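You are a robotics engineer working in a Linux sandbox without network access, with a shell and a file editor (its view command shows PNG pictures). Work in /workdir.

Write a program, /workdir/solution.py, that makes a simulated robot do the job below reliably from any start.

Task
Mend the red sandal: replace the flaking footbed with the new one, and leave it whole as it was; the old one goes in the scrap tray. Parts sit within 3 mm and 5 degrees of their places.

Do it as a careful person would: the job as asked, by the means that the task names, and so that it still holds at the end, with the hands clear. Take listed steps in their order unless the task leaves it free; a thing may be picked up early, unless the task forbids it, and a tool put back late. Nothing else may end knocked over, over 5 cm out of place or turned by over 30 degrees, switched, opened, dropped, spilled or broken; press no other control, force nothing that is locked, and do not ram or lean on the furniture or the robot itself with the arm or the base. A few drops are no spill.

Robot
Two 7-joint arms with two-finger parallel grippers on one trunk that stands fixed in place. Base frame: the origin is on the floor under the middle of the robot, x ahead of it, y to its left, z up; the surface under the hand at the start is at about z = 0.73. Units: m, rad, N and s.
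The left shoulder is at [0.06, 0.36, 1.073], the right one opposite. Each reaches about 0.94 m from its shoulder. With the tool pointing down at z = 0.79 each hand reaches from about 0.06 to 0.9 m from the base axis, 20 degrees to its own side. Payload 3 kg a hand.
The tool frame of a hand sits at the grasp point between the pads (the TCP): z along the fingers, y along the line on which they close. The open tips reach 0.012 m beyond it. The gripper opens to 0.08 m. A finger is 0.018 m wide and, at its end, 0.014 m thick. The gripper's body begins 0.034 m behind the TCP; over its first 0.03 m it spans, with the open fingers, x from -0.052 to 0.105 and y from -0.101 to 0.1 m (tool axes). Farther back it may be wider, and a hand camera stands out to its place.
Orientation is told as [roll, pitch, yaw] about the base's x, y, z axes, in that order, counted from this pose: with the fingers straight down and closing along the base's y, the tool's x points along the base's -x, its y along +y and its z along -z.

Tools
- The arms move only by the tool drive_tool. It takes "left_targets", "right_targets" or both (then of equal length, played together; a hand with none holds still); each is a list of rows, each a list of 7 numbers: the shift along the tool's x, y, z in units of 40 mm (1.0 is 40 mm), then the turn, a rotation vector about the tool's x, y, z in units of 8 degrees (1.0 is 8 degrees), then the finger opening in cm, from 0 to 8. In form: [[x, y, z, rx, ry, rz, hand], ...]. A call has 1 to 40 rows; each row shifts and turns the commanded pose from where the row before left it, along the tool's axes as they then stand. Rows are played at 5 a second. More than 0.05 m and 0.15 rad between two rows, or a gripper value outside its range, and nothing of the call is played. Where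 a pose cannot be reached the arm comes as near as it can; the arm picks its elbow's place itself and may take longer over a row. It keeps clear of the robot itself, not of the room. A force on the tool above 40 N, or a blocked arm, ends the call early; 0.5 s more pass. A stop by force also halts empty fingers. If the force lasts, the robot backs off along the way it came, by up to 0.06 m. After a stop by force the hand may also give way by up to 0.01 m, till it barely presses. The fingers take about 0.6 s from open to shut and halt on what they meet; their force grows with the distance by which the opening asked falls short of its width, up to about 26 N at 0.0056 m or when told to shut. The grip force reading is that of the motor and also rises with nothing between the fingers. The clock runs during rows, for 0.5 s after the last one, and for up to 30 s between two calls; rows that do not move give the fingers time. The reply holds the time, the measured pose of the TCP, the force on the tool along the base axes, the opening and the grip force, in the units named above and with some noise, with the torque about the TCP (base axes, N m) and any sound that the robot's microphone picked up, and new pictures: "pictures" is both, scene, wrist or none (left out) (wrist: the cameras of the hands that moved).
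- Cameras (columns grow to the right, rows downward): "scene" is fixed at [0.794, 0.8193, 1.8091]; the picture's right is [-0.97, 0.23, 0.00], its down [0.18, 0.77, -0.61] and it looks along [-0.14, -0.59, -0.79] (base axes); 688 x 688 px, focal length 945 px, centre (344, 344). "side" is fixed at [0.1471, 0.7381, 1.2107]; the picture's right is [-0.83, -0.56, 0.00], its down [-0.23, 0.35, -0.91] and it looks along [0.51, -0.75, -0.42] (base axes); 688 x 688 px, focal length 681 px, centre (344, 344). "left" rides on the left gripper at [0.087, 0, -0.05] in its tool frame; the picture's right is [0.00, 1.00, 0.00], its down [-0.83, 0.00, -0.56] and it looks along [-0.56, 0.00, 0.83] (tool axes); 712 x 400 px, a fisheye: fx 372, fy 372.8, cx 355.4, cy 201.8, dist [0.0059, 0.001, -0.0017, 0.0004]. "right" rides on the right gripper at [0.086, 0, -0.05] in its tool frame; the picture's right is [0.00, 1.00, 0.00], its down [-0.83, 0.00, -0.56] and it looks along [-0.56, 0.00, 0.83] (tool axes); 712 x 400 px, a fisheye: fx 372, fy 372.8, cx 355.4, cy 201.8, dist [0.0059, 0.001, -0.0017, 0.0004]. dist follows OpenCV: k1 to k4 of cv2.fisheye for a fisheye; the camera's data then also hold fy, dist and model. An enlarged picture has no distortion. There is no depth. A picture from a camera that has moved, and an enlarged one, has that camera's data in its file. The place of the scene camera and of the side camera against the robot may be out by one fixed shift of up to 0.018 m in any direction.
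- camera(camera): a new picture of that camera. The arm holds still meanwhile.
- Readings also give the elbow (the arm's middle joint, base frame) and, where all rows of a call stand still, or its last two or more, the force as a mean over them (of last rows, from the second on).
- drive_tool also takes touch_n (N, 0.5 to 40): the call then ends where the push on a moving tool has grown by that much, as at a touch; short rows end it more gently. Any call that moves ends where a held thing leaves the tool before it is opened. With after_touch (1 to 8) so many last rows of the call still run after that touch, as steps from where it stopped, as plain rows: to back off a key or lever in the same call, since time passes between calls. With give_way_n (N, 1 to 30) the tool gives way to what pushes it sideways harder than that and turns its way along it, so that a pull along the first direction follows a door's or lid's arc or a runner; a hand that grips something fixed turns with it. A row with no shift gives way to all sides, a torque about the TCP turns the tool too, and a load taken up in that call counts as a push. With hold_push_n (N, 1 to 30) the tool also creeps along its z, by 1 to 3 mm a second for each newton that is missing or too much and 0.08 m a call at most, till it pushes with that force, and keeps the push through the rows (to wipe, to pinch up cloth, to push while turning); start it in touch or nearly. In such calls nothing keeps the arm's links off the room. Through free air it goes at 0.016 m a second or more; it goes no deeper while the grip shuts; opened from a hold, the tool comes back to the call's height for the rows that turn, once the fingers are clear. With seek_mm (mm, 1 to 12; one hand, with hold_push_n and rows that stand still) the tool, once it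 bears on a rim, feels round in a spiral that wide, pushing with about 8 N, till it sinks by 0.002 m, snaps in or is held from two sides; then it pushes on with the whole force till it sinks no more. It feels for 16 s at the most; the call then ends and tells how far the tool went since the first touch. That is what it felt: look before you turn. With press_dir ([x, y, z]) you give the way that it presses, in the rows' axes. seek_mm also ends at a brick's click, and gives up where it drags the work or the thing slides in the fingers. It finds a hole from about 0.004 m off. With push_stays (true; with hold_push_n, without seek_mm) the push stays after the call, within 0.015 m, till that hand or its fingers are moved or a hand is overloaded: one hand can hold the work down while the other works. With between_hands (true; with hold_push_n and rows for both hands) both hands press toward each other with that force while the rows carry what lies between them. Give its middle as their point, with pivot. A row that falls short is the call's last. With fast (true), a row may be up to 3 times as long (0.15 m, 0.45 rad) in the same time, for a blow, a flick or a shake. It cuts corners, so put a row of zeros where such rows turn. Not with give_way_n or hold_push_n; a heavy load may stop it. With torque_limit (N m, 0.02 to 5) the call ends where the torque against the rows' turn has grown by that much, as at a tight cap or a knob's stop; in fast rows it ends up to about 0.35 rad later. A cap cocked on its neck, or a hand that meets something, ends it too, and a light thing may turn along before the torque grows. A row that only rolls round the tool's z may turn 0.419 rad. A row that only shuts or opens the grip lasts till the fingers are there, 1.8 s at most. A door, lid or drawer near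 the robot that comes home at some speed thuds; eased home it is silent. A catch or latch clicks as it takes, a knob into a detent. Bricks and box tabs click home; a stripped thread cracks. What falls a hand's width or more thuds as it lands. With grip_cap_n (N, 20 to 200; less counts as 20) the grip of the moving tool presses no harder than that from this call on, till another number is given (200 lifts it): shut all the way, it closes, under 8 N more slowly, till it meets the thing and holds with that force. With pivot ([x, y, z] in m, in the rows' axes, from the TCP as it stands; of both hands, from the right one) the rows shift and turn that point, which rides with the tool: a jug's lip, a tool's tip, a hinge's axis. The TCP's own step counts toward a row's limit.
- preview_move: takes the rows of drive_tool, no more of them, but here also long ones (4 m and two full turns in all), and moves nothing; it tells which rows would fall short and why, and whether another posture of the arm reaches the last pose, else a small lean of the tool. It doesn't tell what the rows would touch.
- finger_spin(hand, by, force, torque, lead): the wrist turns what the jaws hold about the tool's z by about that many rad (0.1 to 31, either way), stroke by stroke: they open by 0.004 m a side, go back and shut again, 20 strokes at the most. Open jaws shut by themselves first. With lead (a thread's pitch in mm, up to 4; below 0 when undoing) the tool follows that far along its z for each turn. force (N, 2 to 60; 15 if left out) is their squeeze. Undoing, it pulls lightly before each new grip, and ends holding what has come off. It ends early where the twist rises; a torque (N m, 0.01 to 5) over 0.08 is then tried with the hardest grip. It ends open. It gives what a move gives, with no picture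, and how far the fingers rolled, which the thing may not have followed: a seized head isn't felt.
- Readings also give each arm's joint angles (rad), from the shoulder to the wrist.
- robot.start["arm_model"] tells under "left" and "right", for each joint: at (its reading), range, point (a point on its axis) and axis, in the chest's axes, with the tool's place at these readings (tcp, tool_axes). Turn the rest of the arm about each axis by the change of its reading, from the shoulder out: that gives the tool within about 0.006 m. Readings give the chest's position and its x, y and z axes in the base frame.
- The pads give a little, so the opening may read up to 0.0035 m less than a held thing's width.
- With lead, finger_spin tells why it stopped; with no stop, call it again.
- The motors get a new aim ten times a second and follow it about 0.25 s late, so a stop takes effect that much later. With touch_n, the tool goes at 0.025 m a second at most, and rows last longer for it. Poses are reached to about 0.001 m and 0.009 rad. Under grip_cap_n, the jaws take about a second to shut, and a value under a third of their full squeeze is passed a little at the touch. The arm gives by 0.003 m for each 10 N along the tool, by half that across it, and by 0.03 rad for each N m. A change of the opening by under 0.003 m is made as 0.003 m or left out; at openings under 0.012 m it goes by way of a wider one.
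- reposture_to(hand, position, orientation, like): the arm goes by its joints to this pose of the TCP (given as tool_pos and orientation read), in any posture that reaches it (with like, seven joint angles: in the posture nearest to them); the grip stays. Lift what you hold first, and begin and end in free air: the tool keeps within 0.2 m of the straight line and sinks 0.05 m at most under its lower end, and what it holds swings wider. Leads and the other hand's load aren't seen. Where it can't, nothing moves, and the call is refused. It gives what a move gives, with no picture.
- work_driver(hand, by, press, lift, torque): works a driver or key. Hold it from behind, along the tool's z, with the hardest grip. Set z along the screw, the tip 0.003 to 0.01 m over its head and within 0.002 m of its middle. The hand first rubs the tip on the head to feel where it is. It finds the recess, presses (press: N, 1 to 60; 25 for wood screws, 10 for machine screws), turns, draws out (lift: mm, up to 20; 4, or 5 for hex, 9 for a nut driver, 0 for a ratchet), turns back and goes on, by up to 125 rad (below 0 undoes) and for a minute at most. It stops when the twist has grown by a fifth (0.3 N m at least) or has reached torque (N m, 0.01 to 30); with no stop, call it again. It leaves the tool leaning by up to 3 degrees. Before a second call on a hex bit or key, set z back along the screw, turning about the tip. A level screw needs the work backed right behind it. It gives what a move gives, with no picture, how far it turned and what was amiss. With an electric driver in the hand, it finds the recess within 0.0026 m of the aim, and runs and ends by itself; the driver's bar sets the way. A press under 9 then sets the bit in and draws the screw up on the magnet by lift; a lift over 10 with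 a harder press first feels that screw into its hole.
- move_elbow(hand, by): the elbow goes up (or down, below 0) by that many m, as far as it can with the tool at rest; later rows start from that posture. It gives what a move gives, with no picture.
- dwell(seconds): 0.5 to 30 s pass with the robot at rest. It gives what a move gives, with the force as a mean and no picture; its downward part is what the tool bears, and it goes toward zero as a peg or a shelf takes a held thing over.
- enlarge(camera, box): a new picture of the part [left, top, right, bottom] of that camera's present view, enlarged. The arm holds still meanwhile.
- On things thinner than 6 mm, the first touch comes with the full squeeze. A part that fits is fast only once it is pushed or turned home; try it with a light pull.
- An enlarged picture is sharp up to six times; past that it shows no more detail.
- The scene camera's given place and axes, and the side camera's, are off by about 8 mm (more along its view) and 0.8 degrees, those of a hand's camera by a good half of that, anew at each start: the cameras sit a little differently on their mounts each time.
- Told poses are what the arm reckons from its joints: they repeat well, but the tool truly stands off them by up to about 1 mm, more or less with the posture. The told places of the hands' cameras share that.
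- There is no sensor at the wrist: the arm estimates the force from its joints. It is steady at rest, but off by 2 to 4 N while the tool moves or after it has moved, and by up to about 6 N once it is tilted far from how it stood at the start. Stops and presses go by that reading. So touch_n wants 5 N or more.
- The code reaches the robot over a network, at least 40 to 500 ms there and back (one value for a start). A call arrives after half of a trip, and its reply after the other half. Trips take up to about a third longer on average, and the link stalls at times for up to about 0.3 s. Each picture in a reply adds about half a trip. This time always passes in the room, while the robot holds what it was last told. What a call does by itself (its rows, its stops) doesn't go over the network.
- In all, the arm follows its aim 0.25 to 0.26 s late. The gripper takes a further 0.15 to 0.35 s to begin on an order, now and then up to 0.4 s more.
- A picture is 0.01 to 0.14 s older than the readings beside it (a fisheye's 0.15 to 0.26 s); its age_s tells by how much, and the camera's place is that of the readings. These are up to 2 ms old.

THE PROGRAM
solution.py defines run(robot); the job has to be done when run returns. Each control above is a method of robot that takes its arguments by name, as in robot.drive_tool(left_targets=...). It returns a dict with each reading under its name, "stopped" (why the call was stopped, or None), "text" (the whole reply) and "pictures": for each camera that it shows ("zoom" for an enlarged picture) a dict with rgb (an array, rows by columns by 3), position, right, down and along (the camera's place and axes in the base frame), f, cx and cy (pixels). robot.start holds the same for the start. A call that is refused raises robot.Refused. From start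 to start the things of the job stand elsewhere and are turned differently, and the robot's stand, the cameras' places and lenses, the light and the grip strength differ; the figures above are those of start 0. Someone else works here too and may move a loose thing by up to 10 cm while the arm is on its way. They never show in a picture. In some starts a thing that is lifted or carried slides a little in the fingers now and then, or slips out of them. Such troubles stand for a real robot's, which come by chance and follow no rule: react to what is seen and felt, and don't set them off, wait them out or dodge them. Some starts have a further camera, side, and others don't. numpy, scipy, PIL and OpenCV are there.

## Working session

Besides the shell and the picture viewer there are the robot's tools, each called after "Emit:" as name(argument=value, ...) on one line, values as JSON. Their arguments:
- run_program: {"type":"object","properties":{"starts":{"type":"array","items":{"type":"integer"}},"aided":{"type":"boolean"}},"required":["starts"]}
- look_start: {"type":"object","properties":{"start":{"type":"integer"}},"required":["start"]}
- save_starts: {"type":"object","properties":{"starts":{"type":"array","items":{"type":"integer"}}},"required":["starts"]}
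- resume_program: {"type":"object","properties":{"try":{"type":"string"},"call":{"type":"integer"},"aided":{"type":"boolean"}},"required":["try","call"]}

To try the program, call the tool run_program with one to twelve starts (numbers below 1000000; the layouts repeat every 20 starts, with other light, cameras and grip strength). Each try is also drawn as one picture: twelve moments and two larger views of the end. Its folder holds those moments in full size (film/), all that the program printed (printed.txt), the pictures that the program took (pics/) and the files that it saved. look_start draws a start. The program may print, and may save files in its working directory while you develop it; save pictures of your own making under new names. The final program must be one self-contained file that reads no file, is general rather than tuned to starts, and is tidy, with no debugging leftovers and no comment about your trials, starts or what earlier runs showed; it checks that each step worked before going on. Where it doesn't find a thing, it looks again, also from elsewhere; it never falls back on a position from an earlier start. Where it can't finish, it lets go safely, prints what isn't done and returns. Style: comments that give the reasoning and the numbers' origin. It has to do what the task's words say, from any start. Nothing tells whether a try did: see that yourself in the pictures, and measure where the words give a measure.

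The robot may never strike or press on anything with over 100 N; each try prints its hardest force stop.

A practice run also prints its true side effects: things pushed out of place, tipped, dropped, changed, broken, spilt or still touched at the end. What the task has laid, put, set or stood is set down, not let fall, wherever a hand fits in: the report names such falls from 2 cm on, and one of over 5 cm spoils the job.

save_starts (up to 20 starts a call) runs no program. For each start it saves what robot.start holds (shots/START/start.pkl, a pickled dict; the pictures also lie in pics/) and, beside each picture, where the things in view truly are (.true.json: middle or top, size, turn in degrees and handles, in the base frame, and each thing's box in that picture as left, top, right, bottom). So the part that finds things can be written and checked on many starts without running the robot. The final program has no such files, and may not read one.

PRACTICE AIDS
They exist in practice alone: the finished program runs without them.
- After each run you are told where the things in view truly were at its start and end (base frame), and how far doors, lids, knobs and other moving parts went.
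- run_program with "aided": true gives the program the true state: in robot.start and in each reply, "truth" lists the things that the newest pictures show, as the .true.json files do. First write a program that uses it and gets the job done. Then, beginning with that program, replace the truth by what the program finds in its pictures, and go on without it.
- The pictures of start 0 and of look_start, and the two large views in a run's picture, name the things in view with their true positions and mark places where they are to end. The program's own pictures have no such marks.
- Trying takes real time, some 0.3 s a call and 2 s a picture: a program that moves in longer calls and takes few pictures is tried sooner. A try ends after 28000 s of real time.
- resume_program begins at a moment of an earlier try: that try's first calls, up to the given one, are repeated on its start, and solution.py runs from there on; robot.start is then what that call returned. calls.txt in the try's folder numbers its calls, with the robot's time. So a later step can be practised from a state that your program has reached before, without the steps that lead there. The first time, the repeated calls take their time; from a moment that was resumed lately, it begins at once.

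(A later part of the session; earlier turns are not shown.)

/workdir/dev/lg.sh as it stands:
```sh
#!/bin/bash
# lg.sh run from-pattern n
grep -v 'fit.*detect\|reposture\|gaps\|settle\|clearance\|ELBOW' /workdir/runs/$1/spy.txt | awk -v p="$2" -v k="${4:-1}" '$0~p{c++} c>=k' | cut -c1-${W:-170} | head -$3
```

```bash
cd /workdir; tail -c +24001 src/f_job.py
```

```text
      rooms = self.rooms(ways)
        lengths = np.linalg.norm(np.diff(ways, axis=1) * [1, 1, 0.1], axis=2).sum(1)
        best = np.argmin(50 * (np.maximum(0.03 - rooms, 0) ** 2).sum(1) + 0.2 * lengths)
        if rooms[best].min() < min(8 * MM, rooms[best, [0, -1]].min() - MM):
            raise Setback('there is no clear way for the sandal')
        return [shift(x, y, pose[2, 3]) @ turn(z=yaw) for x, y, yaw in ways[best]]

    def slide(self, sandal, goal):
        """Guide the sandal over the table without lifting it."""
        hand, grip, _ = self.choose(sandal, [goal], sandal.grips)
        self.take_hold(hand, sandal, grip)
        stages = [hand.pose] + [T @ inv(hand.hold) for T in self.route(goal)]
        hand.follow([T for A, B in zip(stages, stages[1:]) for T in hand.path(A, B, 12 * MM)])
        self.track(sandal, self.let_go(hand))

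    def turn_to_work(self, sandal):
        """Toe away from the robot and near its middle, so that each hand has a side to itself."""
        stations = level(np.mgrid[0.44:0.7:0.01, -0.12:0.125:0.01].reshape(2, -1).T, 0)
        merit = np.minimum(self.rooms(stations), 0.06) - 0.2 * np.hypot(stations[:, 0] - 0.5, stations[:, 1])
        self.slide(sandal, shift(*stations[merit.argmax(), :2], self.scene.height))

    def put_back(self, sandal):
        """Back to where it stood, unless someone has moved something there meanwhile."""
        if self.rooms(station(self.home)) > 3 * MM:
            self.slide(sandal, self.home)

    # ----- setbacks

    def back_off(self, hand):
        """Free a hand of all but a part that it carries. A part that is down on its seat stays
        there, since a cap that has clicked unheard would take the sandal along."""
        scene, part = self.scene, hand.load
        if part:
            # Fingers that have just lost their part need another moment to shut.
            hand.set_fingers(0)
            scene.put(part, hand.pose @ hand.hold)
            if hand.gap > 1.5 * MM and part is not scene.sandal and scene.misfit(part)[0] > 5 * MM:
                scene.set_seated(part, False)
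                return
        hand.load = None
        if hand.opening == 0 and hand.gap > 1.5 * MM:
            hand.set_fingers(min(hand.gap + 16 * MM, 80 * MM))
        if hand.pose[2, 3] < scene.height + 0.12:
            hand.drive(hand.path(hand.pose, hand.pose @ BACK, 15 * MM))

    def unload(self, hand):
        """Put a carried part down: a footbed on its stand or in the tray, others on the table."""
        scene, part = self.scene, hand.load
        self.rest(self.other(hand))
        cloud = scene.cloud(part)
        berths = [scene.stand] if part is scene.new else self.tray_places(part) if part is scene.old else []
        for target in berths + list(islice(self.free_places(part), 60)):
            pose = raised(target, 10 * MM) @ inv(hand.hold)
            if self.is_clear(pose, cloud, part.opening) and hand.can_reach([pose]):
                return self.put_down(hand, target)
        raise Setback(f'there is nowhere to put {part.name}')

    def find(self, thing):
        """Look for a thing within 0.16 m of where it was, since it may have been moved by 0.1 m
        or have fallen; failing that, for one that leans on something, and then all over the
        table. Then look at it closely. A part may lie on the table, the stand or the sole."""
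        scene, mesh, loose = self.scene, thing.mesh, thing in self.scene.parts
        heights = (1 * MM, 22 * MM) if loose else (0,)

        def looks():
            views = []
            for hand in sorted(self.hands, key=lambda hand: -hand.side * thing.centre[1]):
                if len(views) < 2 and not hand.load:
                    views += self.look_around(hand, thing)
            return views if len(views) > 1 else views + self.survey()

        before, clicked = thing.pose, thing in scene.seated
        if loose:
            scene.set_seated(thing, False)
        views = looks()
        found = [self.detect(thing, views, thing.rests, heights, 0.16)]
        if loose and found[0][1] < SURE:
            slants = [mesh.toppled(25 * DEG, yaw) for yaw in np.arange(1 if thing.round else 6) * 60 * DEG]
            found.append(self.detect(thing, views, slants, (1 * MM, 14 * MM), 0.16))
        if found[-1][1] < SURE:
            found.append(self.detect(thing, views + self.survey(), thing.rests, heights))
        scene.put(thing, max(found, key=lambda f: f[1])[0])
        views = looks()
        pose, support = self.detect(thing, views, thing.rests, heights, 10 * MM)
        if support < SEEN:
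            scene.put(thing, before)
            raise Setback(f'{thing.name} is not to be found')
        if thing.round and abs(pose[2, 2]) > 0.9:
            # Upside down it has the same outline; only the rim of its hole or peg tells.
            flipped = pose @ shift(*mesh.centre) @ turn(y=np.pi) @ shift(*-mesh.centre)
            enlarged = [view for view in views if view.lens.get('model') != 'fisheye']
            pose = max((pose, flipped), key=lambda T: explained(mesh, T, enlarged, scene.shapes(thing)))
        scene.put(thing, scene.grounded(mesh, pose) if loose else pose)
        if not loose:
            self.track(thing, views)
        elif scene.misfit(thing)[0] < 10 * MM:
            self.track(scene.sandal, views)
            scene.set_seated(thing, scene.sits_right(thing) and (clicked or thing not in scene.caps))

    def regrip(self, part):
        """Take a part to a roomy place, and on the way turn a toppled one back about the line
        between the pads. At the table the hand can lean 25 degrees towards its camera and 45
        away from it, or 65 if it lets go 12 mm higher. The part settles by itself from there."""
        pose = part.pose
        fall = np.arctan2(-pose[2, 0], pose[2, 2]) if lean(pose) > TOPPLED else 0.0
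        spins = np.arange(0, 360, 30) * DEG if part.round and abs(pose[2, 2]) > 0.9 else [0.0]
        for swing, tilts in [(90, (25,)), (70, (25, -45))] * bool(fall) + [(0, (0, 20, -20, -40))]:
            ways = [shift(*part.mesh.centre) @ turn(y=-fall) @ grip for grip in grips((0, 0, 0), (0, 180), tilts, (0.5,))]
            tipped = part.mesh.toppled(fall - np.clip(fall, -swing * DEG, swing * DEG))
            for spin in spins:
                part.pose = pose @ turn(z=spin)
                with suppress(Cramped):
                    targets = (raised(place, 12 * MM) @ tipped for place in islice(self.free_places(part, True), 60))
                    hand, target = self.pick(part, targets, ways if fall or part.round else None)
                    self.put_down(hand, raised(target, -12 * MM))
                    return self.find(part)
        part.pose = pose

    def make_way(self, part):
        """Get a part out into the open; if something stays nearer to the sandal than parts are
        laid, slide the sandal clear."""
        sandal = self.scene.sandal
        if part is not sandal and part not in self.scene.seated:
            self.regrip(part)
        if self.rooms(station(sandal.pose)) < 25 * MM:
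            self.turn_to_work(sandal)

    def recover(self, thing, cramped):
        """Get both hands free, learn again where the sandal and a thing are, and see to it that
        the thing stands upright where a hand can get at it."""
        scene = self.scene
        for hand in self.hands:
            self.back_off(hand)
        if self.home is None:
            return
        scene.sandal.lost |= thing is scene.sandal or thing in scene.seated
        for base in (scene.sandal, scene.tray):
            if base.lost:
                self.find(base)
        for hand in self.hands:
            if hand.load:
                self.unload(hand)
        if thing is not scene.sandal:
            self.find(thing)
        # Upside down, a part takes two turns; it may have to be brought into the open first.
        for count in range(6):
            if lean(thing.pose) > TOPPLED or (cramped and count == 0):
                self.make_way(thing)
        if lean(thing.pose) > TOPPLED:
            raise Setback(f'{thing.name} cannot be stood up')

    # ----- the whole

    def insist(self, action, thing):
        """Do a step, and after a setback recover and repeat it. Returns whether it got done."""
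        cramped = False
        for attempt in range(ATTEMPTS):
            self.attempt = attempt
            try:
                if attempt:
                    self.recover(thing, cramped)
                action(thing)
                return True
            except self.setbacks as setback:
                cramped = isinstance(setback, Cramped)
                print(f'Setback: {setback}.')
        return False

    def clear_hands(self):
        """Put down what is held and take both hands away, as far as that can be done."""
        for move in (self.back_off, lambda hand: hand.load and self.unload(hand), self.rest):
            for hand in self.hands:
                with suppress(*self.setbacks):
                    move(hand)

    def mend(self):
        """The caps hold the straps, and the pad's peg goes through the footbed into the sole."""
        scene = self.scene
        steps = ([('find', self.get_bearings, scene.sandal), ('turn', self.turn_to_work, scene.sandal)]
                 + [('take off', self.set_aside, part) for part in scene.caps + [scene.ankle, scene.toe, scene.pad]]
                 + [('throw out', self.scrap, scene.old)]
                 + [('put on', self.put_on, part) for part in [scene.new, scene.pad, scene.toe, scene.ankle] + scene.caps[::-1]]
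                 + [('put back', self.put_back, scene.sandal)])
        while steps and self.insist(*steps[0][1:]):
            steps.pop(0)
        self.clear_hands()
        print('Not done: ' + ', '.join(f'{verb} {thing.name}' for verb, _, thing in steps) if steps else 'Done.')


def run(robot):
    Job(robot).mend()
```

```bash
cd /workdir; cat src/d_hand.py src/e_scene.py
```

```text
# ---------------------------------------------------------------------------------------------
# The hands
# ---------------------------------------------------------------------------------------------

DOWN = turn(y=np.pi)
FINGERTIP = 12 * MM


class Setback(Exception):
    """A step did not go as planned."""


class Cramped(Setback):
    """No hand fits where it would have to go."""


def pointing(yaw, tilt=0.0):
    """The tool's axes with the fingers down. At yaw 0 they close along y and the camera is on
    the robot's side; a positive tilt leans the hand over towards its camera."""
    return turn(z=yaw) @ turn(y=-tilt) @ DOWN


def aimed(point, yaw, elevation, reach):
    """The tool pose from which its camera looks down at a point."""
    axes = pointing(yaw, np.arcsin(MOUNT[2, 2]) - elevation)
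    return shift(*point) @ axes @ shift(*-apply(MOUNT, [0, 0, reach]))


def raised(T, height):
    return shift(z=height) @ T


def hand_boxes(opening):
    """The room that a hand takes up, as (low corner, high corner) in the tool frame, from the
    gripper's description and from pictures of it. All but the fingers get 4 mm to spare."""
    g = opening / MM / 2
    finger = np.array([[(-9, g, -6), (9, g + 14, 12)],
                       [(-9, g + 8, -20), (9, g + 26, -6)],
                       [(-10, g + 14, -34), (10, g + 36, -20)]])
    body = [(-20, -101, -110), (20, 101, -34)]
    side_box = [(-52, -16, -82), (-20, 16, -46)]
    camera = [(20, -13, -100), (109, 13, -49)]
    wrist = [(-55, -55, -300), (55, 55, -105)]
    rest = np.array([body, side_box, camera, wrist]) + [[-4], [4]]
    return np.concatenate([finger, np.sort(finger * [1, -1, 1], axis=1), rest]) * MM


def corners(boxes):
    return np.concatenate([boxes[:, np.array(k), [0, 1, 2]] for k in np.ndindex(2, 2, 2)])


def clearance(boxes, pose, points):
    """The least distance between boxes at a pose and a cloud of points."""
    local = apply(inv(pose), points)
    near = ((local > boxes.min((0, 1)) - 0.05) & (local < boxes.max((0, 1)) + 0.05)).all(1)
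    local = local[near, None]
    outside = np.maximum(np.maximum(boxes[:, 0] - local, local - boxes[:, 1]), 0)
    return np.sqrt((outside ** 2).sum(2).min(initial=0.05 ** 2))


class Arm:
    """The chain of seven joints, as the robot describes it, in the chest's frame."""

    def __init__(self, model):
        self.at, self.axes, self.points = (np.array(model[key]) for key in ('at', 'axis', 'point'))
        self.limits = np.transpose(model['range'])
        self.tool = shift(*model['tcp']) @ turn(*Rotation.from_matrix(np.transpose(model['tool_axes'])).as_rotvec())

    def chain(self, joints):
        """The tool's pose, and each joint's axis and a point on it; the fourth is the elbow."""
        T, axes, points = np.eye(4), [], []
        for turned, axis, point in zip(joints - self.at, self.axes, self.points):
            axes.append(T[:3, :3] @ axis)
            points.append(apply(T, point))
            T = T @ shift(*point) @ turn(*axis * turned) @ shift(*-point)
        return T @ self.tool, np.array(axes), np.array(points)

    def solve(self, joints, goal, free=1):
        """The least change of the free joints that takes the tool to a pose nearby.
        With all of them free, that is also how the arm itself follows a row."""
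        for _ in range(3):
            T, axes, points = self.chain(joints)
            miss = np.r_[(goal - T)[:3, 3], Rotation.from_matrix(goal[:3, :3] @ T[:3, :3].T).as_rotvec()]
            slopes = np.c_[np.cross(axes, T[:3, 3] - points), axes].T * free
            joints = joints + np.linalg.pinv(slopes, 0.01) @ miss
        return joints


class Hand:
    """One arm with its gripper and camera. Both hands share the latest readings."""

    def __init__(self, robot, readings, name):
        self.robot, self.readings, self.name = robot, readings, name
        self.side = 1 if name == 'left' else -1
        self.arm, self.camera = Arm(robot.start['arm_model'][name]), Camera()
        self.opening = 80 * MM
        # The wrist turns about 155 degrees either way from this yaw.
        self.easy_yaw = -self.side * 60 * DEG
        # The part in the fingers, and its pose in the tool frame.
        self.load, self.hold = None, None
        self.sounds = ''

    @property
    def pose(self):
        axes = Rotation.from_euler('xyz', self.readings[self.name + '_orientation'])
        return shift(*self.readings[self.name + '_tool_pos']) @ turn(*axes.as_rotvec()) @ DOWN

    @property
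    def joints(self):
        return np.array(self.readings[self.name + '_joint angles'])

    @property
    def gap(self):
        return self.readings[self.name + '_finger_gap']

    @property
    def bearing(self):
        """The upward force on the tool."""
        return self.readings[self.name + '_ft_force'][2]

    def note(self, reply):
        self.readings.update(reply)
        self.sounds += ''.join(line for line in reply['text'].splitlines() if line.startswith('heard'))

    def angles(self, T):
        """Roll, pitch and yaw, the yaw counted within the wrist's range."""
        roll, pitch, yaw = Rotation.from_matrix((T @ DOWN)[:3, :3]).as_euler('xyz')
        return np.array([roll, pitch, wrap(yaw, self.easy_yaw)])

    def path(self, A, B, stride=45 * MM):
        """Poses on the straight way from A to B, within a row's limits of each other."""
        a, b = self.angles(A), self.angles(B)
        n = int(max(distance(A, B) / stride, abs(b - a).sum() / 0.14)) + 1
        return [shift(*(A + k * (B - A))[:3, 3]) @ turn(*Rotation.from_euler('xyz', a + k * (b - a)).as_rotvec()) @ DOWN
                for k in np.arange(1, n + 1) / n]

    def rows(self, poses):
        steps = [inv(A) @ B for A, B in zip([self.pose] + poses, poses)]
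        return [[*(T[:3, 3] / (40 * MM)).tolist(),
                 *(Rotation.from_matrix(T[:3, :3]).as_rotvec() / (8 * DEG)).tolist(),
                 float(self.opening * 100)] for T in steps]

    def drive(self, poses, **options):
        """Go through the poses and come to rest. Returns whether something stopped the hand."""
        rows = self.rows(poses + poses[-1:])
        for first in range(0, len(rows), 40):
            self.note(self.robot.drive_tool(**{self.name + '_targets': rows[first:first + 40]}, **options))
            if self.readings['stopped']:
                return True
        return False

    def until_elbow_strays(self, poses):
        """How many of the poses the arm passes till its upper arm has rolled too far. The elbow
        is to keep within 15 mm of the shoulder's width, since a wall may stand beside the table;
        and past 0.7 rad of roll it gets hard to bring back."""
        joints = self.joints
        offset, most = self.arm.chain(joints)[0] @ inv(self.pose), max(0.7, abs(joints[2]) + 0.15)
        for count, T in enumerate(poses, 1):
            joints = self.arm.solve(joints, offset @ T)
            wide = self.side * self.arm.chain(joints)[2][3, 1] > 0.375
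            if abs(joints[2]) > (0.2 if wide else most):
                break
        return count

    def follow(self, poses):
        """Drive through free air. The arm lands within a few mm, so more than 10 mm is a miss."""
        while poses:
            count = self.until_elbow_strays(poses)
            goal = poses[count - 1]
            if self.drive(poses[:count]):
                raise Setback(f'the {self.name} hand was stopped ({self.readings["stopped"]})')
            if distance(self.pose, goal) > 10 * MM or angle(self.pose, goal) > 4 * DEG:
                raise Setback(f'the {self.name} hand fell short')
            poses = poses[count:]
            if poses:
                self.swing_elbow()
                poses = self.path(self.pose, poses[0]) + poses[1:]

    def move(self, *goals, stride=45 * MM):
        """Go straight from goal to goal. The arm lags 0.25 s, so it waits two rows at a corner."""
        poses = []
        for A, B in zip((self.pose,) + goals, goals):
            if distance(A, B) + angle(A, B) > 1e-6:
                poses += poses[-1:] * 2 + self.path(A, B, stride)
        self.follow(poses or [self.pose])

    def settle(self, goal, within):
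        """Take out what the joints' friction leaves over from a move; turns count at 80 mm."""
        for _ in range(3):
            if max(distance(self.pose, goal), 0.08 * angle(self.pose, goal)) > within:
                self.move(goal)

    def creep(self, goal, slow=6 * MM):
        """Go on to a pose unless something is touched; returns whether something was. A stop
        comes 0.25 s late, so the last stretch goes in rows of 1.5 mm."""
        share = 1 - min(slow / max(distance(self.pose, goal), 1e-9), 1)
        near = goal.copy()
        near[:3, 3] = (self.pose + share * (goal - self.pose))[:3, 3]
        return self.drive(self.path(self.pose, near, 4 * MM) + self.path(near, goal, 1.5 * MM), touch_n=7)

    def press(self, force, depth, until=None):
        """Push straight down in steps of 1.2 mm (4 N at the most, as the arm gives) until the
        force has grown by that much or a sound is heard. Returns how far the force has grown."""
        idle = self.bearing
        for _ in range(round(depth / (1.2 * MM))):
            stopped = self.drive([raised(self.pose, -1.2 * MM)])
            if stopped or self.bearing - idle >= force or (until and until in self.sounds):
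                break
        return self.bearing - idle

    def set_fingers(self, opening):
        self.opening = opening
        self.note(self.robot.drive_tool(**{self.name + '_targets': self.rows([self.pose])}))

    def swing_elbow(self, roll=0.0):
        """Set the upper arm's roll, the third joint, with the tool at rest. At 0 the elbow is at
        its highest, at 0.5 rad some 6 cm further out. The arm goes by its joints; in stages of
        about 0.3 rad that keeps the tool within 4 mm of its place."""
        place = {'position': self.readings[self.name + '_tool_pos'], 'orientation': self.readings[self.name + '_orientation']}
        like, goal = self.joints, self.arm.chain(self.joints)[0]
        for stage in np.linspace(like[2], roll, int(abs(roll - like[2]) / 0.03) + 2):
            like = self.arm.solve(np.r_[like[:2], stage, like[3:]], goal, free=np.arange(7) != 2)
            if (like < self.arm.limits[0] + 0.1).any() or (like > self.arm.limits[1] - 0.1).any():
                return
            if abs(like - self.joints).max() > (0.15 if stage == roll else 0.28):
                try:
                    self.note(self.robot.reposture_to(hand=self.name, like=like.tolist(), **place))
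                except self.robot.Refused:
                    return

    def can_reach(self, poses):
        """Whether the arm gets through the poses, in this order, from where it is."""
        if any(abs(self.angles(T)[2] - self.easy_yaw) > 150 * DEG for T in poses):
            return False
        # A row turns the shorter way round, so long turns are cut up to keep the wrist's way.
        stages = [T for A, B in zip([self.pose] + poses, poses) for T in self.path(A, B, 1.0)[::-8][::-1]]
        return 'every row is in reach' in self.robot.preview_move(**{self.name + '_targets': self.rows(stages)})['text']

    def look(self, mesh=None, pose=None):
        """Take a picture, and an enlarged one as well of a small mesh at that pose."""
        picture = self.robot.camera(camera=self.name)['pictures'][self.name]
        views = [View(picture, self.camera, self.pose[:3, 3], self.gap)]
        if mesh is not None and mesh.radius < 30 * MM:
            centre = apply(pose, mesh.centre)
            half = min(picture['f'] * (mesh.radius + 15 * MM) / np.linalg.norm(centre - views[0].pose[:3, 3]), 190)
            u, v = np.clip(views[0].project(centre), half, np.array(picture['rgb'].shape[1::-1]) - half)
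            reply = self.robot.enlarge(camera=self.name, box=[int(u - half), int(v - half), int(u + half), int(v + half)])
            views.append(View(reply['pictures']['zoom'], self.camera, self.pose[:3, 3], self.gap))
        return views
# ---------------------------------------------------------------------------------------------
# What is where
# ---------------------------------------------------------------------------------------------

def grips(contact, yaws, tilts, depths):
    """Tool poses in a part's frame, best first. The pads bear on the contact (mm), and the
    fingertips reach beyond it by one of the depths (mm)."""
    return [shift(*np.array(contact) * MM) @ pointing(yaw * DEG, tilt * DEG) @ shift(z=depth * MM - FINGERTIP)
            for tilt in tilts for depth in depths for yaw in yaws]


class Thing:
    """A shape and its pose. A part has also a seat on the sole, grips, its width in them (mm),
    and the angles about its y axis at which it may lie if it topples."""

    def __init__(self, name, mesh, symmetry=1, seat=None, grips=(), width=0, falls=()):
        self.name, self.mesh, self.symmetry = name, mesh, symmetry
        self.seat, self.grips, self.width = seat, grips, width * MM
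        self.rests = [np.eye(4)] + [mesh.toppled(fall * DEG) for fall in falls]
        self.pose, self.lost = None, False

    @property
    def opening(self):
        """8 mm of room beside each pad cover the errors of sight and of the arm many times."""
        return min(self.width + 16 * MM, 80 * MM)

    @property
    def centre(self):
        return apply(self.pose, self.mesh.centre)

    @property
    def round(self):
        return self.symmetry > 2


class Scene:
    """The things of the job, which of them sit on the sole, and what else is on the table."""

    def __init__(self):
        def seat(x, y, z, yaw=0):
            return shift(x * MM, y * MM, z * MM) @ turn(z=yaw * DEG)

        all_round = sorted(range(-150, 181, 30), key=abs)
        # Sole and stand are cut away under a footbed's waist, so the fingers can reach below it
        # there. The shallow grips are for a footbed that has fallen.
        waist = grips((-22, -3.5, 2.5), (0, 180), (0,), (9, 4, 1.5, 0.5))
        self.old, self.new = (Thing(name, Mesh(footbed_solids(paint), 2), 1, seat(0, 0, SOLE_TOP), waist, 61)
                              for name, paint in (('the old footbed', BROWN), ('the new footbed', CREAM)))
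        self.pad = Thing('the heel pad', Mesh([lathe(PAD_PROFILE, BLUE, n=32)], 1.5, creases=True), 12,
                         seat(-90, 0, SOLE_TOP), grips((0, 0, 9), all_round, (0, 20), (2.5,)), 34, (90, 180))
        self.toe = Thing('the toe strap', Mesh(toe_strap_solids(), 1.5), 2,
                         seat(55, 0, FOOTBED_TOP), grips((0, 0, 39), (90, -90), (0, 20, -20), (10,)), 37.5)
        self.ankle = Thing('the ankle strap', Mesh(ankle_strap_solids(), 1.5), 1,
                           seat(-78, 0, FOOTBED_TOP), grips((-4, 0, 58), (0, 180), (0, 20, -20), (6,)), 64.5, (80, -90))
        # A cap's first grip leans outwards, since the straps stand 10 to 15 mm from it.
        cap = Mesh([lathe(CAP_PROFILE, [[BLANK]] + [[BRASS]] * 6)], 1, creases=True)
        self.caps = [Thing(f'the {"left" if y > 0 else "right"} {"front" if x > 0 else "rear"} cap', cap, 12,
                           seat(x, y, TAB_TOP, -90 * np.sign(y)), grips((0, 0, 6), all_round, (18, 0), (1.5,)), 13, (90, 180))
                     for x, y in POSTS]
        self.sandal = Thing('the sandal', None)
        self.tray = Thing('the scrap tray', Mesh(tray_solids(), 4), 2)
        self.parts = [self.old, self.new, self.pad, self.toe, self.ankle] + self.caps
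        self.seated = [part for part in self.parts if part is not self.new]
        self._assemblies = {}
        self.update_sandal()
        self.height = TABLE_HEIGHT
        # The new footbed's first pose. The stand under it stays there and is no wider.
        self.stand = None
        self.taken, self.fixtures = np.zeros((0, 2)), np.zeros((0, 3))

    def assembly(self, *without):
        """The sole with the parts that sit on it, as one mesh."""
        parts = tuple(part for part in self.parts if part in self.seated and part not in without)
        if parts not in self._assemblies:
            solids = [moved(solid, *part.seat[:3, 3] / MM) for part in parts for solid in part.mesh.solids]
            self._assemblies[parts] = Mesh(sole_solids() + solids, 2)
        return self._assemblies[parts]

    def update_sandal(self):
        """Its shape follows from the parts on it. It is held by the toe strap, or else by the
        footbed; both drag the sole along by its posts."""
        sandal = self.sandal
        sandal.mesh, sandal.grips = self.assembly(), []
        for handle in (self.old, self.new, self.toe):
            if handle in self.seated:
                sandal.grips, sandal.width = [handle.seat @ grip for grip in handle.grips[:2]], handle.width

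    def put(self, thing, pose):
        """Note where a thing is; the sandal takes its parts along."""
        thing.pose = pose
        if thing is self.sandal:
            for part in self.seated:
                part.pose = pose @ part.seat

    def set_seated(self, part, seated):
        self.seated = [other for other in self.seated if other is not part] + ([part] if seated else [])
        self.update_sandal()
        self.put(self.sandal, self.sandal.pose)

    def misfit(self, part):
        """How far a part is from its seat: a distance and an angle."""
        seat = self.sandal.pose @ part.seat
        return distance(part.pose, seat), lean(inv(seat) @ part.pose) if part.round else angle(part.pose, seat)

    def sits_right(self, part):
        """The task allows 3 mm and 5 degrees; 1 mm and 2 degrees of that go to the measurement."""
        off, turned = self.misfit(part)
        return off < 2 * MM and turned < 3 * DEG

    def is_fast(self, part):
        """Whether a part is a cap so far down on its post that it may have clicked."""
        return part in self.caps and self.misfit(part)[0] < 4 * MM

    def is_scrapped(self):
        """Whether the old footbed lies flat, all of it inside the tray's rim and below it."""
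        points = apply(inv(self.tray.pose) @ self.old.pose, self.old.mesh.vertices)
        return (abs(points) < TRAY_RIM).all()

    def grounded(self, mesh, pose):
        """Views from above tell a height to 4 mm only. What is that near the table, or the
        tray's floor 4 mm over it, lies on it."""
        in_tray = (abs(apply(inv(self.tray.pose) @ pose, mesh.centre)[:2]) < TRAY_RIM[:2]).all()
        gap = apply(pose, mesh.vertices)[:, 2].min() - self.height - 4 * MM * in_tray
        return raised(pose, -gap) if abs(gap) < 5 * MM else pose

    def shapes(self, *without):
        """Mesh and pose of everything known, less some things."""
        shapes = [(thing.mesh, thing.pose) for thing in self.parts + [self.tray] if thing not in self.seated + list(without)]
        if self.sandal not in without:
            shapes.append((self.assembly(*without), self.sandal.pose))
        return [(mesh, pose) for mesh, pose in shapes if pose is not None]

    def cloud(self, without=None):
        """Points on everything that a hand could hit, less one thing."""
        stand = [] if self.stand is None else [(self.new.mesh, raised(self.stand, -5 * MM))]
        return np.vstack([self.fixtures] + [apply(pose, mesh.cloud) for mesh, pose in self.shapes(without) + stand])

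    def room(self, without=None):
        """A function that gives, for points, how far the bare table reaches around each."""
        tree = cKDTree(np.vstack([self.taken, self.cloud(without)[:, :2]]))
        return lambda points: tree.query(points[..., :2], distance_upper_bound=0.1)[0].clip(0, 0.1)

    def map_table(self, views):
        """Mark where no view shows bare table and no known thing lies. Beyond the table's near
        edge that is a wall or the leaflet, whose face rises 2.75 to 1 up to 0.265 m."""
        cell = 5 * MM
        x, y = np.meshgrid(np.arange(0.15, 1.15, cell), np.arange(-0.8, 0.8, cell), indexing='ij')
        cells = np.stack([x, y, np.full_like(x, self.height)], -1)
        self.fixtures = np.zeros((0, 3))
        bare = cKDTree(self.cloud()[:, :2]).query(cells[..., :2], distance_upper_bound=0.1)[0] < 10 * MM
        for view in views:
            bare |= pick_up(view.colour(TABLE) * view.unblocked(), view.project(cells), outside=0) > 0.6
        # Joints and scuffs in the planks are narrower than 25 mm, and so are green specks elsewhere.
        for operation in (cv2.MORPH_CLOSE, cv2.MORPH_OPEN):
            bare = cv2.morphologyEx(bare.astype(np.uint8), operation, np.ones((5, 5)))
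        patches = cv2.connectedComponents(bare)[1]
        bare = patches == np.bincount(patches[bare > 0]).argmax()
        self.taken = cells[~bare][:, :2]
        edge = np.percentile(x[bare.argmax(0), 0][abs(y[0]) < 0.35], 90)
        tops = np.minimum(3 * (x - np.maximum.accumulate(np.where(bare, x, -1), axis=0)), 0.275)
        rim = ~bare & (x > edge + 0.02) & (cv2.dilate(bare.astype(np.uint8), np.ones((41, 41))) > 0)
        rim[1::2] = rim[:, 1::2] = False
        self.fixtures = np.vstack([(cells + (tops - drop)[..., None] * UP)[rim & (tops > drop)]
                                   for drop in np.arange(0, 0.275, 0.035)])
```

```bash
cd /workdir; W=220 dev/lg.sh 025_start2 'hold_down' 60; cat runs/025_start2/printed.txt | head -20
```

```text
Setback: the left front cap did not pop off.
Setback: the left front cap did not pop off.
Setback: the left front cap did not pop off.
Setback: the left front cap did not pop off.
Setback: the left front cap did not pop off.
Setback: the left front cap did not pop off.
Not done: take off the left front cap, take off the right rear cap, take off the right front cap, take off the ankle strap, take off the toe strap, take off the heel pad, throw out the old footbed, put on the new footbed, put on the heel pad, put on the toe strap, put on the ankle strap, put on the right front cap, put on the right rear cap, put on the left front cap, put on the left rear cap, put back the sandal
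```

```bash
cd /workdir; cat dev/spy.py; grep -n "pop\|stop\|Setback" runs/025_start2/spy.txt | cut -c1-260 | head -40
```

```text
# ======== development only ========
import pickle, os, time as _time, sys as _sys
_S = dict(n=0, truth=[], log=open('spy.txt', 'w'), job=None, calls=0, t0=_time.time(), last={})
def _log(*a):
    print('[%d %.0fs]' % (_S['calls'], _S['job'].left.readings['clock'] if _S['job'] else 0), *a, file=_S['log'], flush=True)
class _Robot:
    def __init__(s, r): s.r = r; s.start = r.start; s.Refused = r.Refused; s.note(r.start)
    def note(s, rep):
        tr = [t for t in rep.get('truth') or [] if 'centre' in t]
        if tr: _S['truth'] = tr
        if 'right_elbow' in rep: _S['elb'] = [min(_S.get('elb', [0, 0])[0], rep['right_elbow'][1]), max(_S.get('elb', [0, 0])[1], rep['left_elbow'][1])]
        for t in tr:
            if t['name'] in ('scrap tray', 'leaflet', 'red sandal sole'):
                o = _S['last'].get(t['name']); _S['last'][t['name']] = t['centre']
                if o and np.linalg.norm(np.subtract(o, t['centre'])) > (0.0015 if t['name'] != 'red sandal sole' else 0.006): _log('   ## moved', t['name'], o, t['centre'])
    def __getattr__(s, k):
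        def f(**kw):
            t = _time.time(); rep = getattr(s.r, k)(**kw); q = _S.setdefault('T', {}).setdefault(k, [0, 0]); q[0] += 1; q[1] += _time.time() - t; _S['calls'] += 1; s.note(rep)
            if k == 'drive_tool':
                ex = [l[:260] for l in rep['text'].split('\n') if not l.startswith(('left_', 'right_', 'chest', 'clock', 'stops so', 'left joints', 'right joints'))]
                if ex: _log('   ', ex)
            if k == 'reposture_to': _log('    reposture', kw['hand'], rep[kw['hand'] + '_joint angles'][2], rep[kw['hand'] + '_elbow'], rep['stopped'] or '')
            if rep.get('right_elbow', [0, 0])[1] < -0.385 and k == 'drive_tool': _log('    ELBOW', rep['right_elbow'], rep['right_tool_pos'], rep['right_joint angles'][2])
            if k == 'preview_move' and 'every row' not in rep['text']: _log('    preview:', rep['text'][:150].replace('\n', ' '))
            return rep
        return f
_NAMES = {'the sandal': 'red sandal sole', 'the scrap tray': 'scrap tray', 'the old footbed': 'flaking footbed', 'the new footbed': 'new footbed', 'the heel pad': 'heel pad', 'the toe strap': 'toe strap', 'the ankle strap': 'ankle strap'}
def _name(mesh):
    sc = _S['job'].scene
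    for t in sc.parts + [sc.tray]:
        if t.mesh is mesh: return _NAMES.get(t.name, 'brass cap')
    return 'red sandal sole'
_CEN = {'red sandal sole': 17, 'scrap tray': 15, 'flaking footbed': 2.5, 'new footbed': 2.5, 'heel pad': 7.5, 'toe strap': 20.5, 'ankle strap': 32, 'brass cap': 6}
def _err(name, T):
    c = apply(T, [0, 0, _CEN[name] * MM]); ts = [t for t in _S['truth'] if t['name'] == name]
    if not ts: return 'no truth'
    t = min(ts, key=lambda t: np.linalg.norm(c - t['centre']))
    return 'err %s yaw %.0f/%.0f tilt %.0f/%.0f' % (np.round((c - t['centre']) * 1000, 1), heading(T) / DEG, t['yaw'], lean(T) / DEG, t['tilt'])
_fit = fit
def fit(mesh, pose, views, spread, frame=None, others=(), **kw):
    T, sup = _fit(mesh, pose, views, spread, frame, others, **kw); name = _name(mesh); _S['n'] += 1
    d = inv(frame if frame is not None else shift(*pose[:3, 3]))
    rv = Rotation.from_matrix((d @ T @ inv(pose) @ inv(d))[:3, :3]).as_rotvec() / DEG
    by = _sys._getframe(1); by = by.f_back if by.f_code.co_name == 'fit_tightest' else by; by = by.f_back if by.f_code.co_name.startswith('<') else by; by = by.f_code.co_name
    _log('  fit %d %s %s sup %.2f moved %s %s %s' % (_S['n'], by, name, sup, np.round(((d @ T)[:3, 3] - (d @ pose)[:3, 3]) * 1000, 1), np.round(rv, 1), _err(name, T)))
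    ids = []
    for v in views:
        if not hasattr(v, 'id'):
            v.id = _S['v'] = _S.get('v', 0) + 1
            pickle.dump(dict(lens=v.lens, place=v.tool[:3, 3], gap=v.gap, truth=_S['truth']), open('view%d.pkl' % v.id, 'wb'))
        ids.append((v.id, v.camera.mount, v.camera.tint))
    sc = _S['job'].scene
    def key(m):
        for i, t in enumerate(sc.parts + [sc.tray]):
            if t.mesh is m: return i
        for parts, a in sc._assemblies.items():
            if a is m: return tuple(sc.parts.index(p) for p in parts)
    pickle.dump(dict(mesh=key(mesh), pose=pose, views=ids, spread=spread, frame=frame, others=[(key(m), P) for m, P in others], T=T, sup=sup, name=name, by=by), open('fit%d.pkl' % _S['n'], 'wb'))
    return T, sup
_cal = calibrate
def calibrate(views, mesh=None, pose=None):
    r = _cal(views, mesh, pose)
    _log('  calibrate %d views' % len(views), _err('red sandal sole', r) if mesh else '', [np.round((c.mount - MOUNT)[:3, 3] * 1000, 1) for c in {v.camera for v in views}])
    return r
def _wrap(cls, k, post=None):
    f = getattr(cls, k)
    def g(self, *a, **kw):
        d = [getattr(x, 'name', None) for x in a]
        if cls is Job: _log(k, [x for x in d if x], 'real %.0f' % (_time.time() - _S['t0']))
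        try: r = f(self, *a, **kw)
        except Setback as e:
            _log('  !!', k, e); _log('     gaps', [round(h.gap * 1000, 1) for h in _S['job'].hands], [np.round(h.pose[:3, 3], 3) for h in _S['job'].hands]); raise
        if post: post(self, a, r)
        return r
    g.__name__ = k; setattr(cls, k, g)
for _k in ('get_bearings', 'set_aside', 'scrap', 'put_on', 'slide', 'recover', 'unload', 'regrip', 'make_way'):
    if hasattr(Job, _k): _wrap(Job, _k)
_wrap(Hand, 'press', lambda h, a, r: _log('  press', h.name, 'F %.1f' % r, np.round(h.pose[:3, 3], 4)))
_wrap(Hand, 'creep', lambda h, a, r: _log('  creep', h.name, 'stopped' if r else '', 'at', np.round(h.pose[:3, 3], 3), np.round(h.angles(h.pose) / DEG), 'off', np.round((h.pose - a[0])[:3, 3] * 1000, 1), 'F %.1f' % h.bearing))
_wrap(Hand, 'set_fingers', lambda h, a, r: a[0] or _log('  shut', h.name, 'gap %.1f' % (h.gap * 1000), 'gf', h.readings[h.name + '_gripper_force']))
_wrap(Hand, 'settle', lambda h, a, r: a[1] < 0.0005 and _log('  settle off', np.round((h.pose - a[0])[:3, 3] * 1000, 1), '%.2f deg' % (angle(h.pose, a[0]) / DEG)))
_det = Job.detect
def _d(self, thing, *a, **kw):
    T, sup = _det(self, thing, *a, **kw); _log('  DETECT', thing.name, 'sup %.2f' % sup, np.round(T[:3, 3], 3), _err(_name(thing.mesh), T)); return T, sup
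Job.detect = _d
_isc = Job.is_clear
def _c(self, pose, cloud, opening, margin=1.5 * MM):
    if margin == 0: _log('  clearance %.1f' % (1000 * clearance(hand_boxes(opening), pose, cloud)))
    return _isc(self, pose, cloud, opening, margin)
Job.is_clear = _c
_init = Job.__init__
def _i(self, robot): _init(self, robot); _S['job'] = self
Job.__init__ = _i
_run = run
def run(robot):
    r = _Robot(robot); _run(r)
    for c in ('scene', 'left', 'right'): r.camera(camera=c)
    _log('end real %.0f cpu %.0f' % (_time.time() - _S['t0'], _time.process_time()), {k: (v[0], round(v[1])) for k, v in _S['T'].items()}, 'elbows', _S['elb'])
_cho = Job.choose
def _ch(self, part, *a, **kw):
    try: r = _cho(self, part, *a, **kw)
    except Cramped:
        sc = self.scene; _S['cr'] = _S.get('cr', 0) + 1
        if _S['cr'] < 60: pickle.dump(dict(poses=[t.pose for t in sc.parts + [sc.tray, sc.sandal]], seated=[sc.parts.index(p) for p in sc.seated], part=part.name, height=sc.height), open('cramped%d.pkl' % _S['cr'], 'wb'))
        raise
    if _sys._getframe(2).f_code.co_name == 'regrip': _log('  regrip by', r[0].name, np.round(r[0].angles(part.pose @ r[1]) / DEG), '->', np.round(r[0].angles(r[2] @ r[1]) / DEG), np.round(r[2][:3, 3], 3))
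    return r
Job.choose = _ch
_wrap(Job, 'find', lambda j, a, r: _log('  FOUND', a[0].name, np.round(a[0].pose[:3, 3], 3), _err(_name(a[0].mesh), a[0].pose)))
45:[68 142s]     ['heard: pop, pop', 'stopped in row 4 (right hand): the force on the tool passed its limit at 40 N (the readings are from after the stop); the commanded pose is now the measured one']
57:[98 193s]   !! set_aside the left front cap did not pop off
172:[167 322s]     ["stopped in row 6 (left hand): the force on the tool changed by as much as was asked; the commanded pose now lies on the row's line, as far along as the tool got"]
173:[167 324s]   creep left stopped at [0.556 0.061 0.773] [  0. -18. -92.] off [ 0.2 -0.3  0.1] F 2.8
174:[167 324s]   !! set_aside the left front cap did not pop off
291:[235 455s]   !! set_aside the left front cap did not pop off
412:[307 588s]   !! set_aside the left front cap did not pop off
529:[375 715s]   !! set_aside the left front cap did not pop off
645:[442 844s]   !! set_aside the left front cap did not pop off
```

```bash
cd /workdir; grep -v 'fit.*detect\|reposture' runs/025_start2/spy.txt | sed -n 10,90p | cut -c1-220; sed -n 55,100p runs/025_start2/calls.txt | cut -c1-200
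```

```text
[37 78s]   fit 11 get_bearings red sandal sole sup 0.65 moved [-0.2 -0.6 -0. ] [ 0.  -0.   0.1] err [-0.1 -1.  -0.1] yaw -121/-121 tilt 0/0
[37 78s]   fit 12 get_bearings red sandal sole sup 0.62 moved [ 0.2 -0.7 -0. ] [ 0.  -0.   0.1] err [ 0.3 -1.1 -0.1] yaw -121/-121 tilt 0/0
[37 78s]   fit 13 get_bearings red sandal sole sup 0.65 moved [-0.2  0.7  0.1] [ 0.   0.  -0.1] err [-0.   0.3  0. ] yaw -121/-121 tilt 0/0
[37 78s]   fit 14 get_bearings red sandal sole sup 0.60 moved [0.2 0.4 0.1] [ 0.  -0.  -0.1] err [0.4 0.  0.1] yaw -121/-121 tilt 0/0
[37 78s]   fit 15 get_bearings red sandal sole sup 0.61 moved [0.3 0.5 0.1] [ 0. -0.  0.] err [0.5 0.  0. ] yaw -121/-121 tilt 0/0
[37 78s]   fit 16 track scrap tray sup 0.53 moved [0.1 0.  0. ] [ 0.  0. -0.] err [ 0.2 -0.6 -0.1] yaw 12/-78 tilt 0/0
[37 78s]   fit 17 track new footbed sup 0.62 moved [-0.8  2.7 -0.6] [0.  0.2 0.1] err [-1.  -1.8  1. ] yaw -0/0 tilt 0/0
[37 78s] slide ['the sandal'] real 135
[41 89s]   fit 18 track red sandal sole sup 0.62 moved [0.7 0.9 1. ] [-0.   0.1 -0. ] err [0.9 0.4 1. ] yaw -121/-121 tilt 0/0
[43 96s]   creep right  at [0.586 0.059 0.797] [ -0.  -0. -31.] off [-0.7  0.   1. ] F 1.5
[45 99s]   shut right gap 37.3 gf 23.4
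[46 99s]    ## moved red sandal sole [0.614, 0.106, 0.747] [0.5, 0.002, 0.747]
[49 112s]   fit 19 track red sandal sole sup 0.58 moved [-0.5  2.  -0.6] [-0.2  0.1 -1.9] err [-0.2  0.4  0.6] yaw -2/-2 tilt 0/0
[49 112s] set_aside ['the left rear cap'] real 182
[55 121s]   fit 20 track red sandal sole sup 0.58 moved [-0.4 -0.2 -0.4] [ 0.3 -0.2  0.1] err [-0.6  0.1  0.2] yaw -2/-2 tilt 0/0
[57 128s]   creep left  at [0.442 0.056 0.773] [  0. -18. -92.] off [ 0.4 -0.1  0.3] F 3.2
[58 129s]   shut left gap 13.0 gf 23.5
[67 142s]   press right F 11.2 [0.5474 0.0085 0.8099]
[68 142s]     ['heard: pop, pop', 'stopped in row 4 (right hand): the force on the tool passed its limit at 40 N (the readings are from after the stop); the commanded pose is now the measured one']
[76 157s]   fit 21 see_hold brass cap sup 0.59 moved [-0.8  0.3 -0. ] [-0.   0.3 -0. ] err [ 0.2 -0.5  0.4] yaw -92/-2 tilt 0/0
[76 157s]   fit 22 see_hold brass cap sup 0.58 moved [-0.9  0.3  0.2] [-0.   1.2 -0. ] err [ 0.2 -0.7  0.3] yaw -92/-2 tilt 1/0
[77 161s]   creep left  at [0.43  0.109 0.747] [ -0. -18. -92.] off [-0.3 -0.4  0.2] F 1.1
[81 164s]   fit 23 track brass cap sup 0.75 moved [ 0.2 -0.8  0.3] [ 0.  0. -0.] err [ 0.2 -1.8  0.2] yaw -92/-2 tilt 0/0
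[81 164s] set_aside ['the left front cap'] real 257
[84 168s]   fit 24 track red sandal sole sup 0.58 moved [ 0.4 -0.7 -0.4] [ 0.2 -0.2  0.3] err [-0.3 -0.7 -0.2] yaw -2/-2 tilt 0/0
[86 174s]   creep left  at [0.557 0.06  0.773] [  1. -18. -92.] off [ 0.5 -0.7 -0.3] F 1.5
[88 177s]   shut left gap 13.1 gf 23.5
[96 189s]   press right F 10.5 [ 0.5542 -0.0062  0.8099]
[98 193s]   creep left  at [0.556 0.061 0.774] [  0. -18. -92.] off [ 0.2 -0.2  0.2] F 2.6
[98 193s]   !! set_aside the left front cap did not pop off
[98 193s]      gaps [13.1, 0.0] [array([0.556, 0.061, 0.774]), array([ 0.554, -0.006,  0.81 ])]
[98 193s] recover ['the left front cap'] real 306
[99 194s]   shut left gap 13.1 gf 23.7
[102 200s] find ['the sandal'] real 320
[113 218s]   DETECT the sandal sup 0.59 [0.5   0.001 0.729] err [-0.5 -1.1 -0.7] yaw -2/-2 tilt 0/0
[122 235s]   DETECT the sandal sup 0.59 [0.5   0.001 0.73 ] err [-0.4 -1.1 -0.4] yaw -2/-2 tilt 0/0
[122 235s]   fit 31 track red sandal sole sup 0.59 moved [ 0. -0. -0.] [-0.1 -0.   0. ] err [-0.4 -1.1 -0.4] yaw -2/-2 tilt 0/0
[122 235s]   FOUND the sandal [0.5   0.001 0.73 ] err [-0.4 -1.1 -0.4] yaw -2/-2 tilt 0/0
[122 235s] find ['the left front cap'] real 345
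[136 257s]   DETECT the left front cap sup 0.49 [0.557 0.057 0.757] err [-0.3 -1.4 -0.7] yaw -95/0 tilt 0/0
[148 281s]   DETECT the left front cap sup 0.49 [0.557 0.056 0.758] err [-0.3 -1.5 -0. ] yaw -99/0 tilt 0/0
[148 281s]   fit 112 explained brass cap sup 0.63 moved [-0.7  0.5  0.9] [-0.  0.  0.] err [-1.  -1.1  0.9] yaw -99/0 tilt 0/0
[148 281s]   fit 113 explained brass cap sup 0.60 moved [0.4 0.4 1.1] [-0.  0.  0.] err [ 0.1 -1.1  1.1] yaw -99/0 tilt 0/0
[148 281s]   fit 114 explained brass cap sup 0.66 moved [ 0.4 -0.8  1.1] [-0.  0.  0.] err [ 0.1 -2.3  1.1] yaw -99/0 tilt 0/0
[148 281s]   fit 115 explained brass cap sup 0.43 moved [-1.2  0.3 -0.4] [0. 0. 0.] err [-1.4 -1.3 -0.3] yaw -99/0 tilt 180/0
[148 281s]   fit 116 explained brass cap sup 0.48 moved [ 0.3  0.5 -0.6] [0. 0. 0.] err [ 0.  -1.  -0.5] yaw -99/0 tilt 180/0
[148 281s]   fit 117 explained brass cap sup 0.47 moved [ 0.7 -0.8 -0.4] [0. 0. 0.] err [ 0.4 -2.3 -0.3] yaw -99/0 tilt 180/0
[148 281s]   fit 118 track red sandal sole sup 0.52 moved [ 0.6 -0.5 -0. ] [ 0.1 -0.2  0.2] err [ 0.1 -1.6 -0.5] yaw -2/-2 tilt 0/0
[148 281s]   FOUND the left front cap [0.557 0.057 0.757] err [-0.1 -1.4 -1.4] yaw -92/0 tilt 0/0
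[148 281s] set_aside ['the left front cap'] real 392
[152 296s]   fit 119 track red sandal sole sup 0.59 moved [-0.4  1.2  0.5] [0.2 0.  0.2] err [-0.3 -0.5  0. ] yaw -2/-2 tilt 0/0
[154 303s]   creep left  at [0.556 0.061 0.774] [  0. -18. -92.] off [-0.2  0.2  1. ] F 2.0
[156 306s]   shut left gap 13.1 gf 24.2
[165 319s]   press right F 11.2 [ 0.5551 -0.0071  0.8097]
[167 322s]     ["stopped in row 6 (left hand): the force on the tool changed by as much as was asked; the commanded pose now lies on the row's line, as far along as the tool got"]
[167 324s]   creep left stopped at [0.556 0.061 0.773] [  0. -18. -92.] off [ 0.2 -0.3  0.1] F 2.8
[167 324s]   !! set_aside the left front cap did not pop off
[167 324s]      gaps [13.1, 0.0] [array([0.556, 0.061, 0.773]), array([ 0.555, -0.007,  0.81 ])]
[167 324s] recover ['the left front cap'] real 449
[168 325s]   shut left gap 13.1 gf 23.7
[171 330s] find ['the sandal'] real 466
[183 349s]   DETECT the sandal sup 0.58 [0.5   0.001 0.729] err [-0.4 -1.3 -0.6] yaw -2/-2 tilt 0/0
[192 367s]   DETECT the sandal sup 0.59 [0.5   0.001 0.729] err [-0.3 -1.  -0.6] yaw -2/-2 tilt 0/0
[192 367s]   fit 126 track red sandal sole sup 0.60 moved [ 0.  -0.1 -0. ] [-0.1 -0.   0. ] err [-0.3 -1.1 -0.6] yaw -2/-2 tilt 0/0
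[192 367s]   FOUND the sandal [0.5   0.001 0.729] err [-0.3 -1.1 -0.6] yaw -2/-2 tilt 0/0
[192 367s] find ['the left front cap'] real 494
[206 388s]   DETECT the left front cap sup 0.51 [0.557 0.056 0.758] err [-0.3 -1.7 -0.4] yaw -96/0 tilt 0/0
[218 412s]   DETECT the left front cap sup 0.47 [0.557 0.057 0.758] err [-0.3 -1.4  0. ] yaw -95/0 tilt 0/0
[218 412s]   fit 207 explained brass cap sup 0.63 moved [-0.6  0.5  0.8] [ 0. -0.  0.] err [-1.  -0.9  0.9] yaw -95/0 tilt 0/0
[218 412s]   fit 208 explained brass cap sup 0.60 moved [0.1 0.4 1.1] [ 0. -0.  0.] err [-0.2 -1.   1.2] yaw -95/0 tilt 0/0
[218 412s]   fit 209 explained brass cap sup 0.65 moved [ 0.6 -0.9  1.2] [ 0. -0.  0.] err [ 0.2 -2.3  1.2] yaw -95/0 tilt 0/0
[218 412s]   fit 210 explained brass cap sup 0.42 moved [-1.   0.2 -0.5] [0. 0. 0.] err [-1.3 -1.2 -0.3] yaw -95/0 tilt 180/0
[218 412s]   fit 211 explained brass cap sup 0.46 moved [ 0.   0.5 -0.6] [0. 0. 0.] err [-0.3 -0.9 -0.5] yaw -95/0 tilt 180/0
[218 412s]   fit 212 explained brass cap sup 0.46 moved [ 0.9 -0.8 -0.3] [0. 0. 0.] err [ 0.5 -2.2 -0.2] yaw -95/0 tilt 180/0
[218 412s]   fit 213 track red sandal sole sup 0.53 moved [ 0.3 -0.2  0.1] [ 0.1 -0.2  0.1] err [-0.1 -1.3 -0.5] yaw -2/-2 tilt 0/0
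[218 412s]   FOUND the left front cap [0.557 0.057 0.756] err [-0.2 -1.1 -1.5] yaw -92/0 tilt 0/0
[218 412s] set_aside ['the left front cap'] real 570
[222 430s]   fit 214 track red sandal sole sup 0.59 moved [-0.   0.7  0.7] [0.2 0.  0.2] err [-0.1 -0.7  0.2] yaw -2/-2 tilt 0/0
[224 437s]   creep left  at [0.557 0.061 0.773] [  0. -18. -92.] off [-0.   0.5 -0.3] F 1.5
[225 438s]   shut left gap 13.1 gf 23.8
[233 450s]   press right F 9.7 [ 0.5546 -0.0059  0.81  ]
55 121.5 s camera
56 123.1 s drive_tool
57 127.6 s drive_tool
58 129.0 s drive_tool
59 131.7 s drive_tool
60 133.1 s drive_tool
61 135.0 s drive_tool
62 136.2 s drive_tool
63 137.4 s drive_tool
64 138.6 s drive_tool
65 139.9 s drive_tool
66 141.1 s drive_tool
67 142.3 s drive_tool
68 143.9 s drive_tool
69 146.8 s drive_tool
70 148.6 s drive_tool
71 150.1 s drive_tool
72 152.7 s drive_tool
73 154.1 s reposture_to
74 156.8 s drive_tool
75 157.2 s camera
76 157.6 s enlarge
77 160.6 s drive_tool
78 162.0 s drive_tool
79 164.0 s drive_tool
80 164.4 s camera
81 164.9 s enlarge
82 165.6 s preview_move
83 167.5 s drive_tool
84 167.8 s camera
85 169.5 s drive_tool
86 173.9 s drive_tool
87 175.1 s drive_tool
88 176.6 s drive_tool
89 179.3 s drive_tool
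90 180.7 s drive_tool
91 182.5 s drive_tool
92 183.8 s drive_tool
93 185.0 s drive_tool
94 186.2 s drive_tool
95 187.4 s drive_tool
96 188.7 s drive_tool
97 191.1 s drive_tool
98 193.2 s drive_tool
99 194.2 s drive_tool
100 195.6 s drive_tool
```

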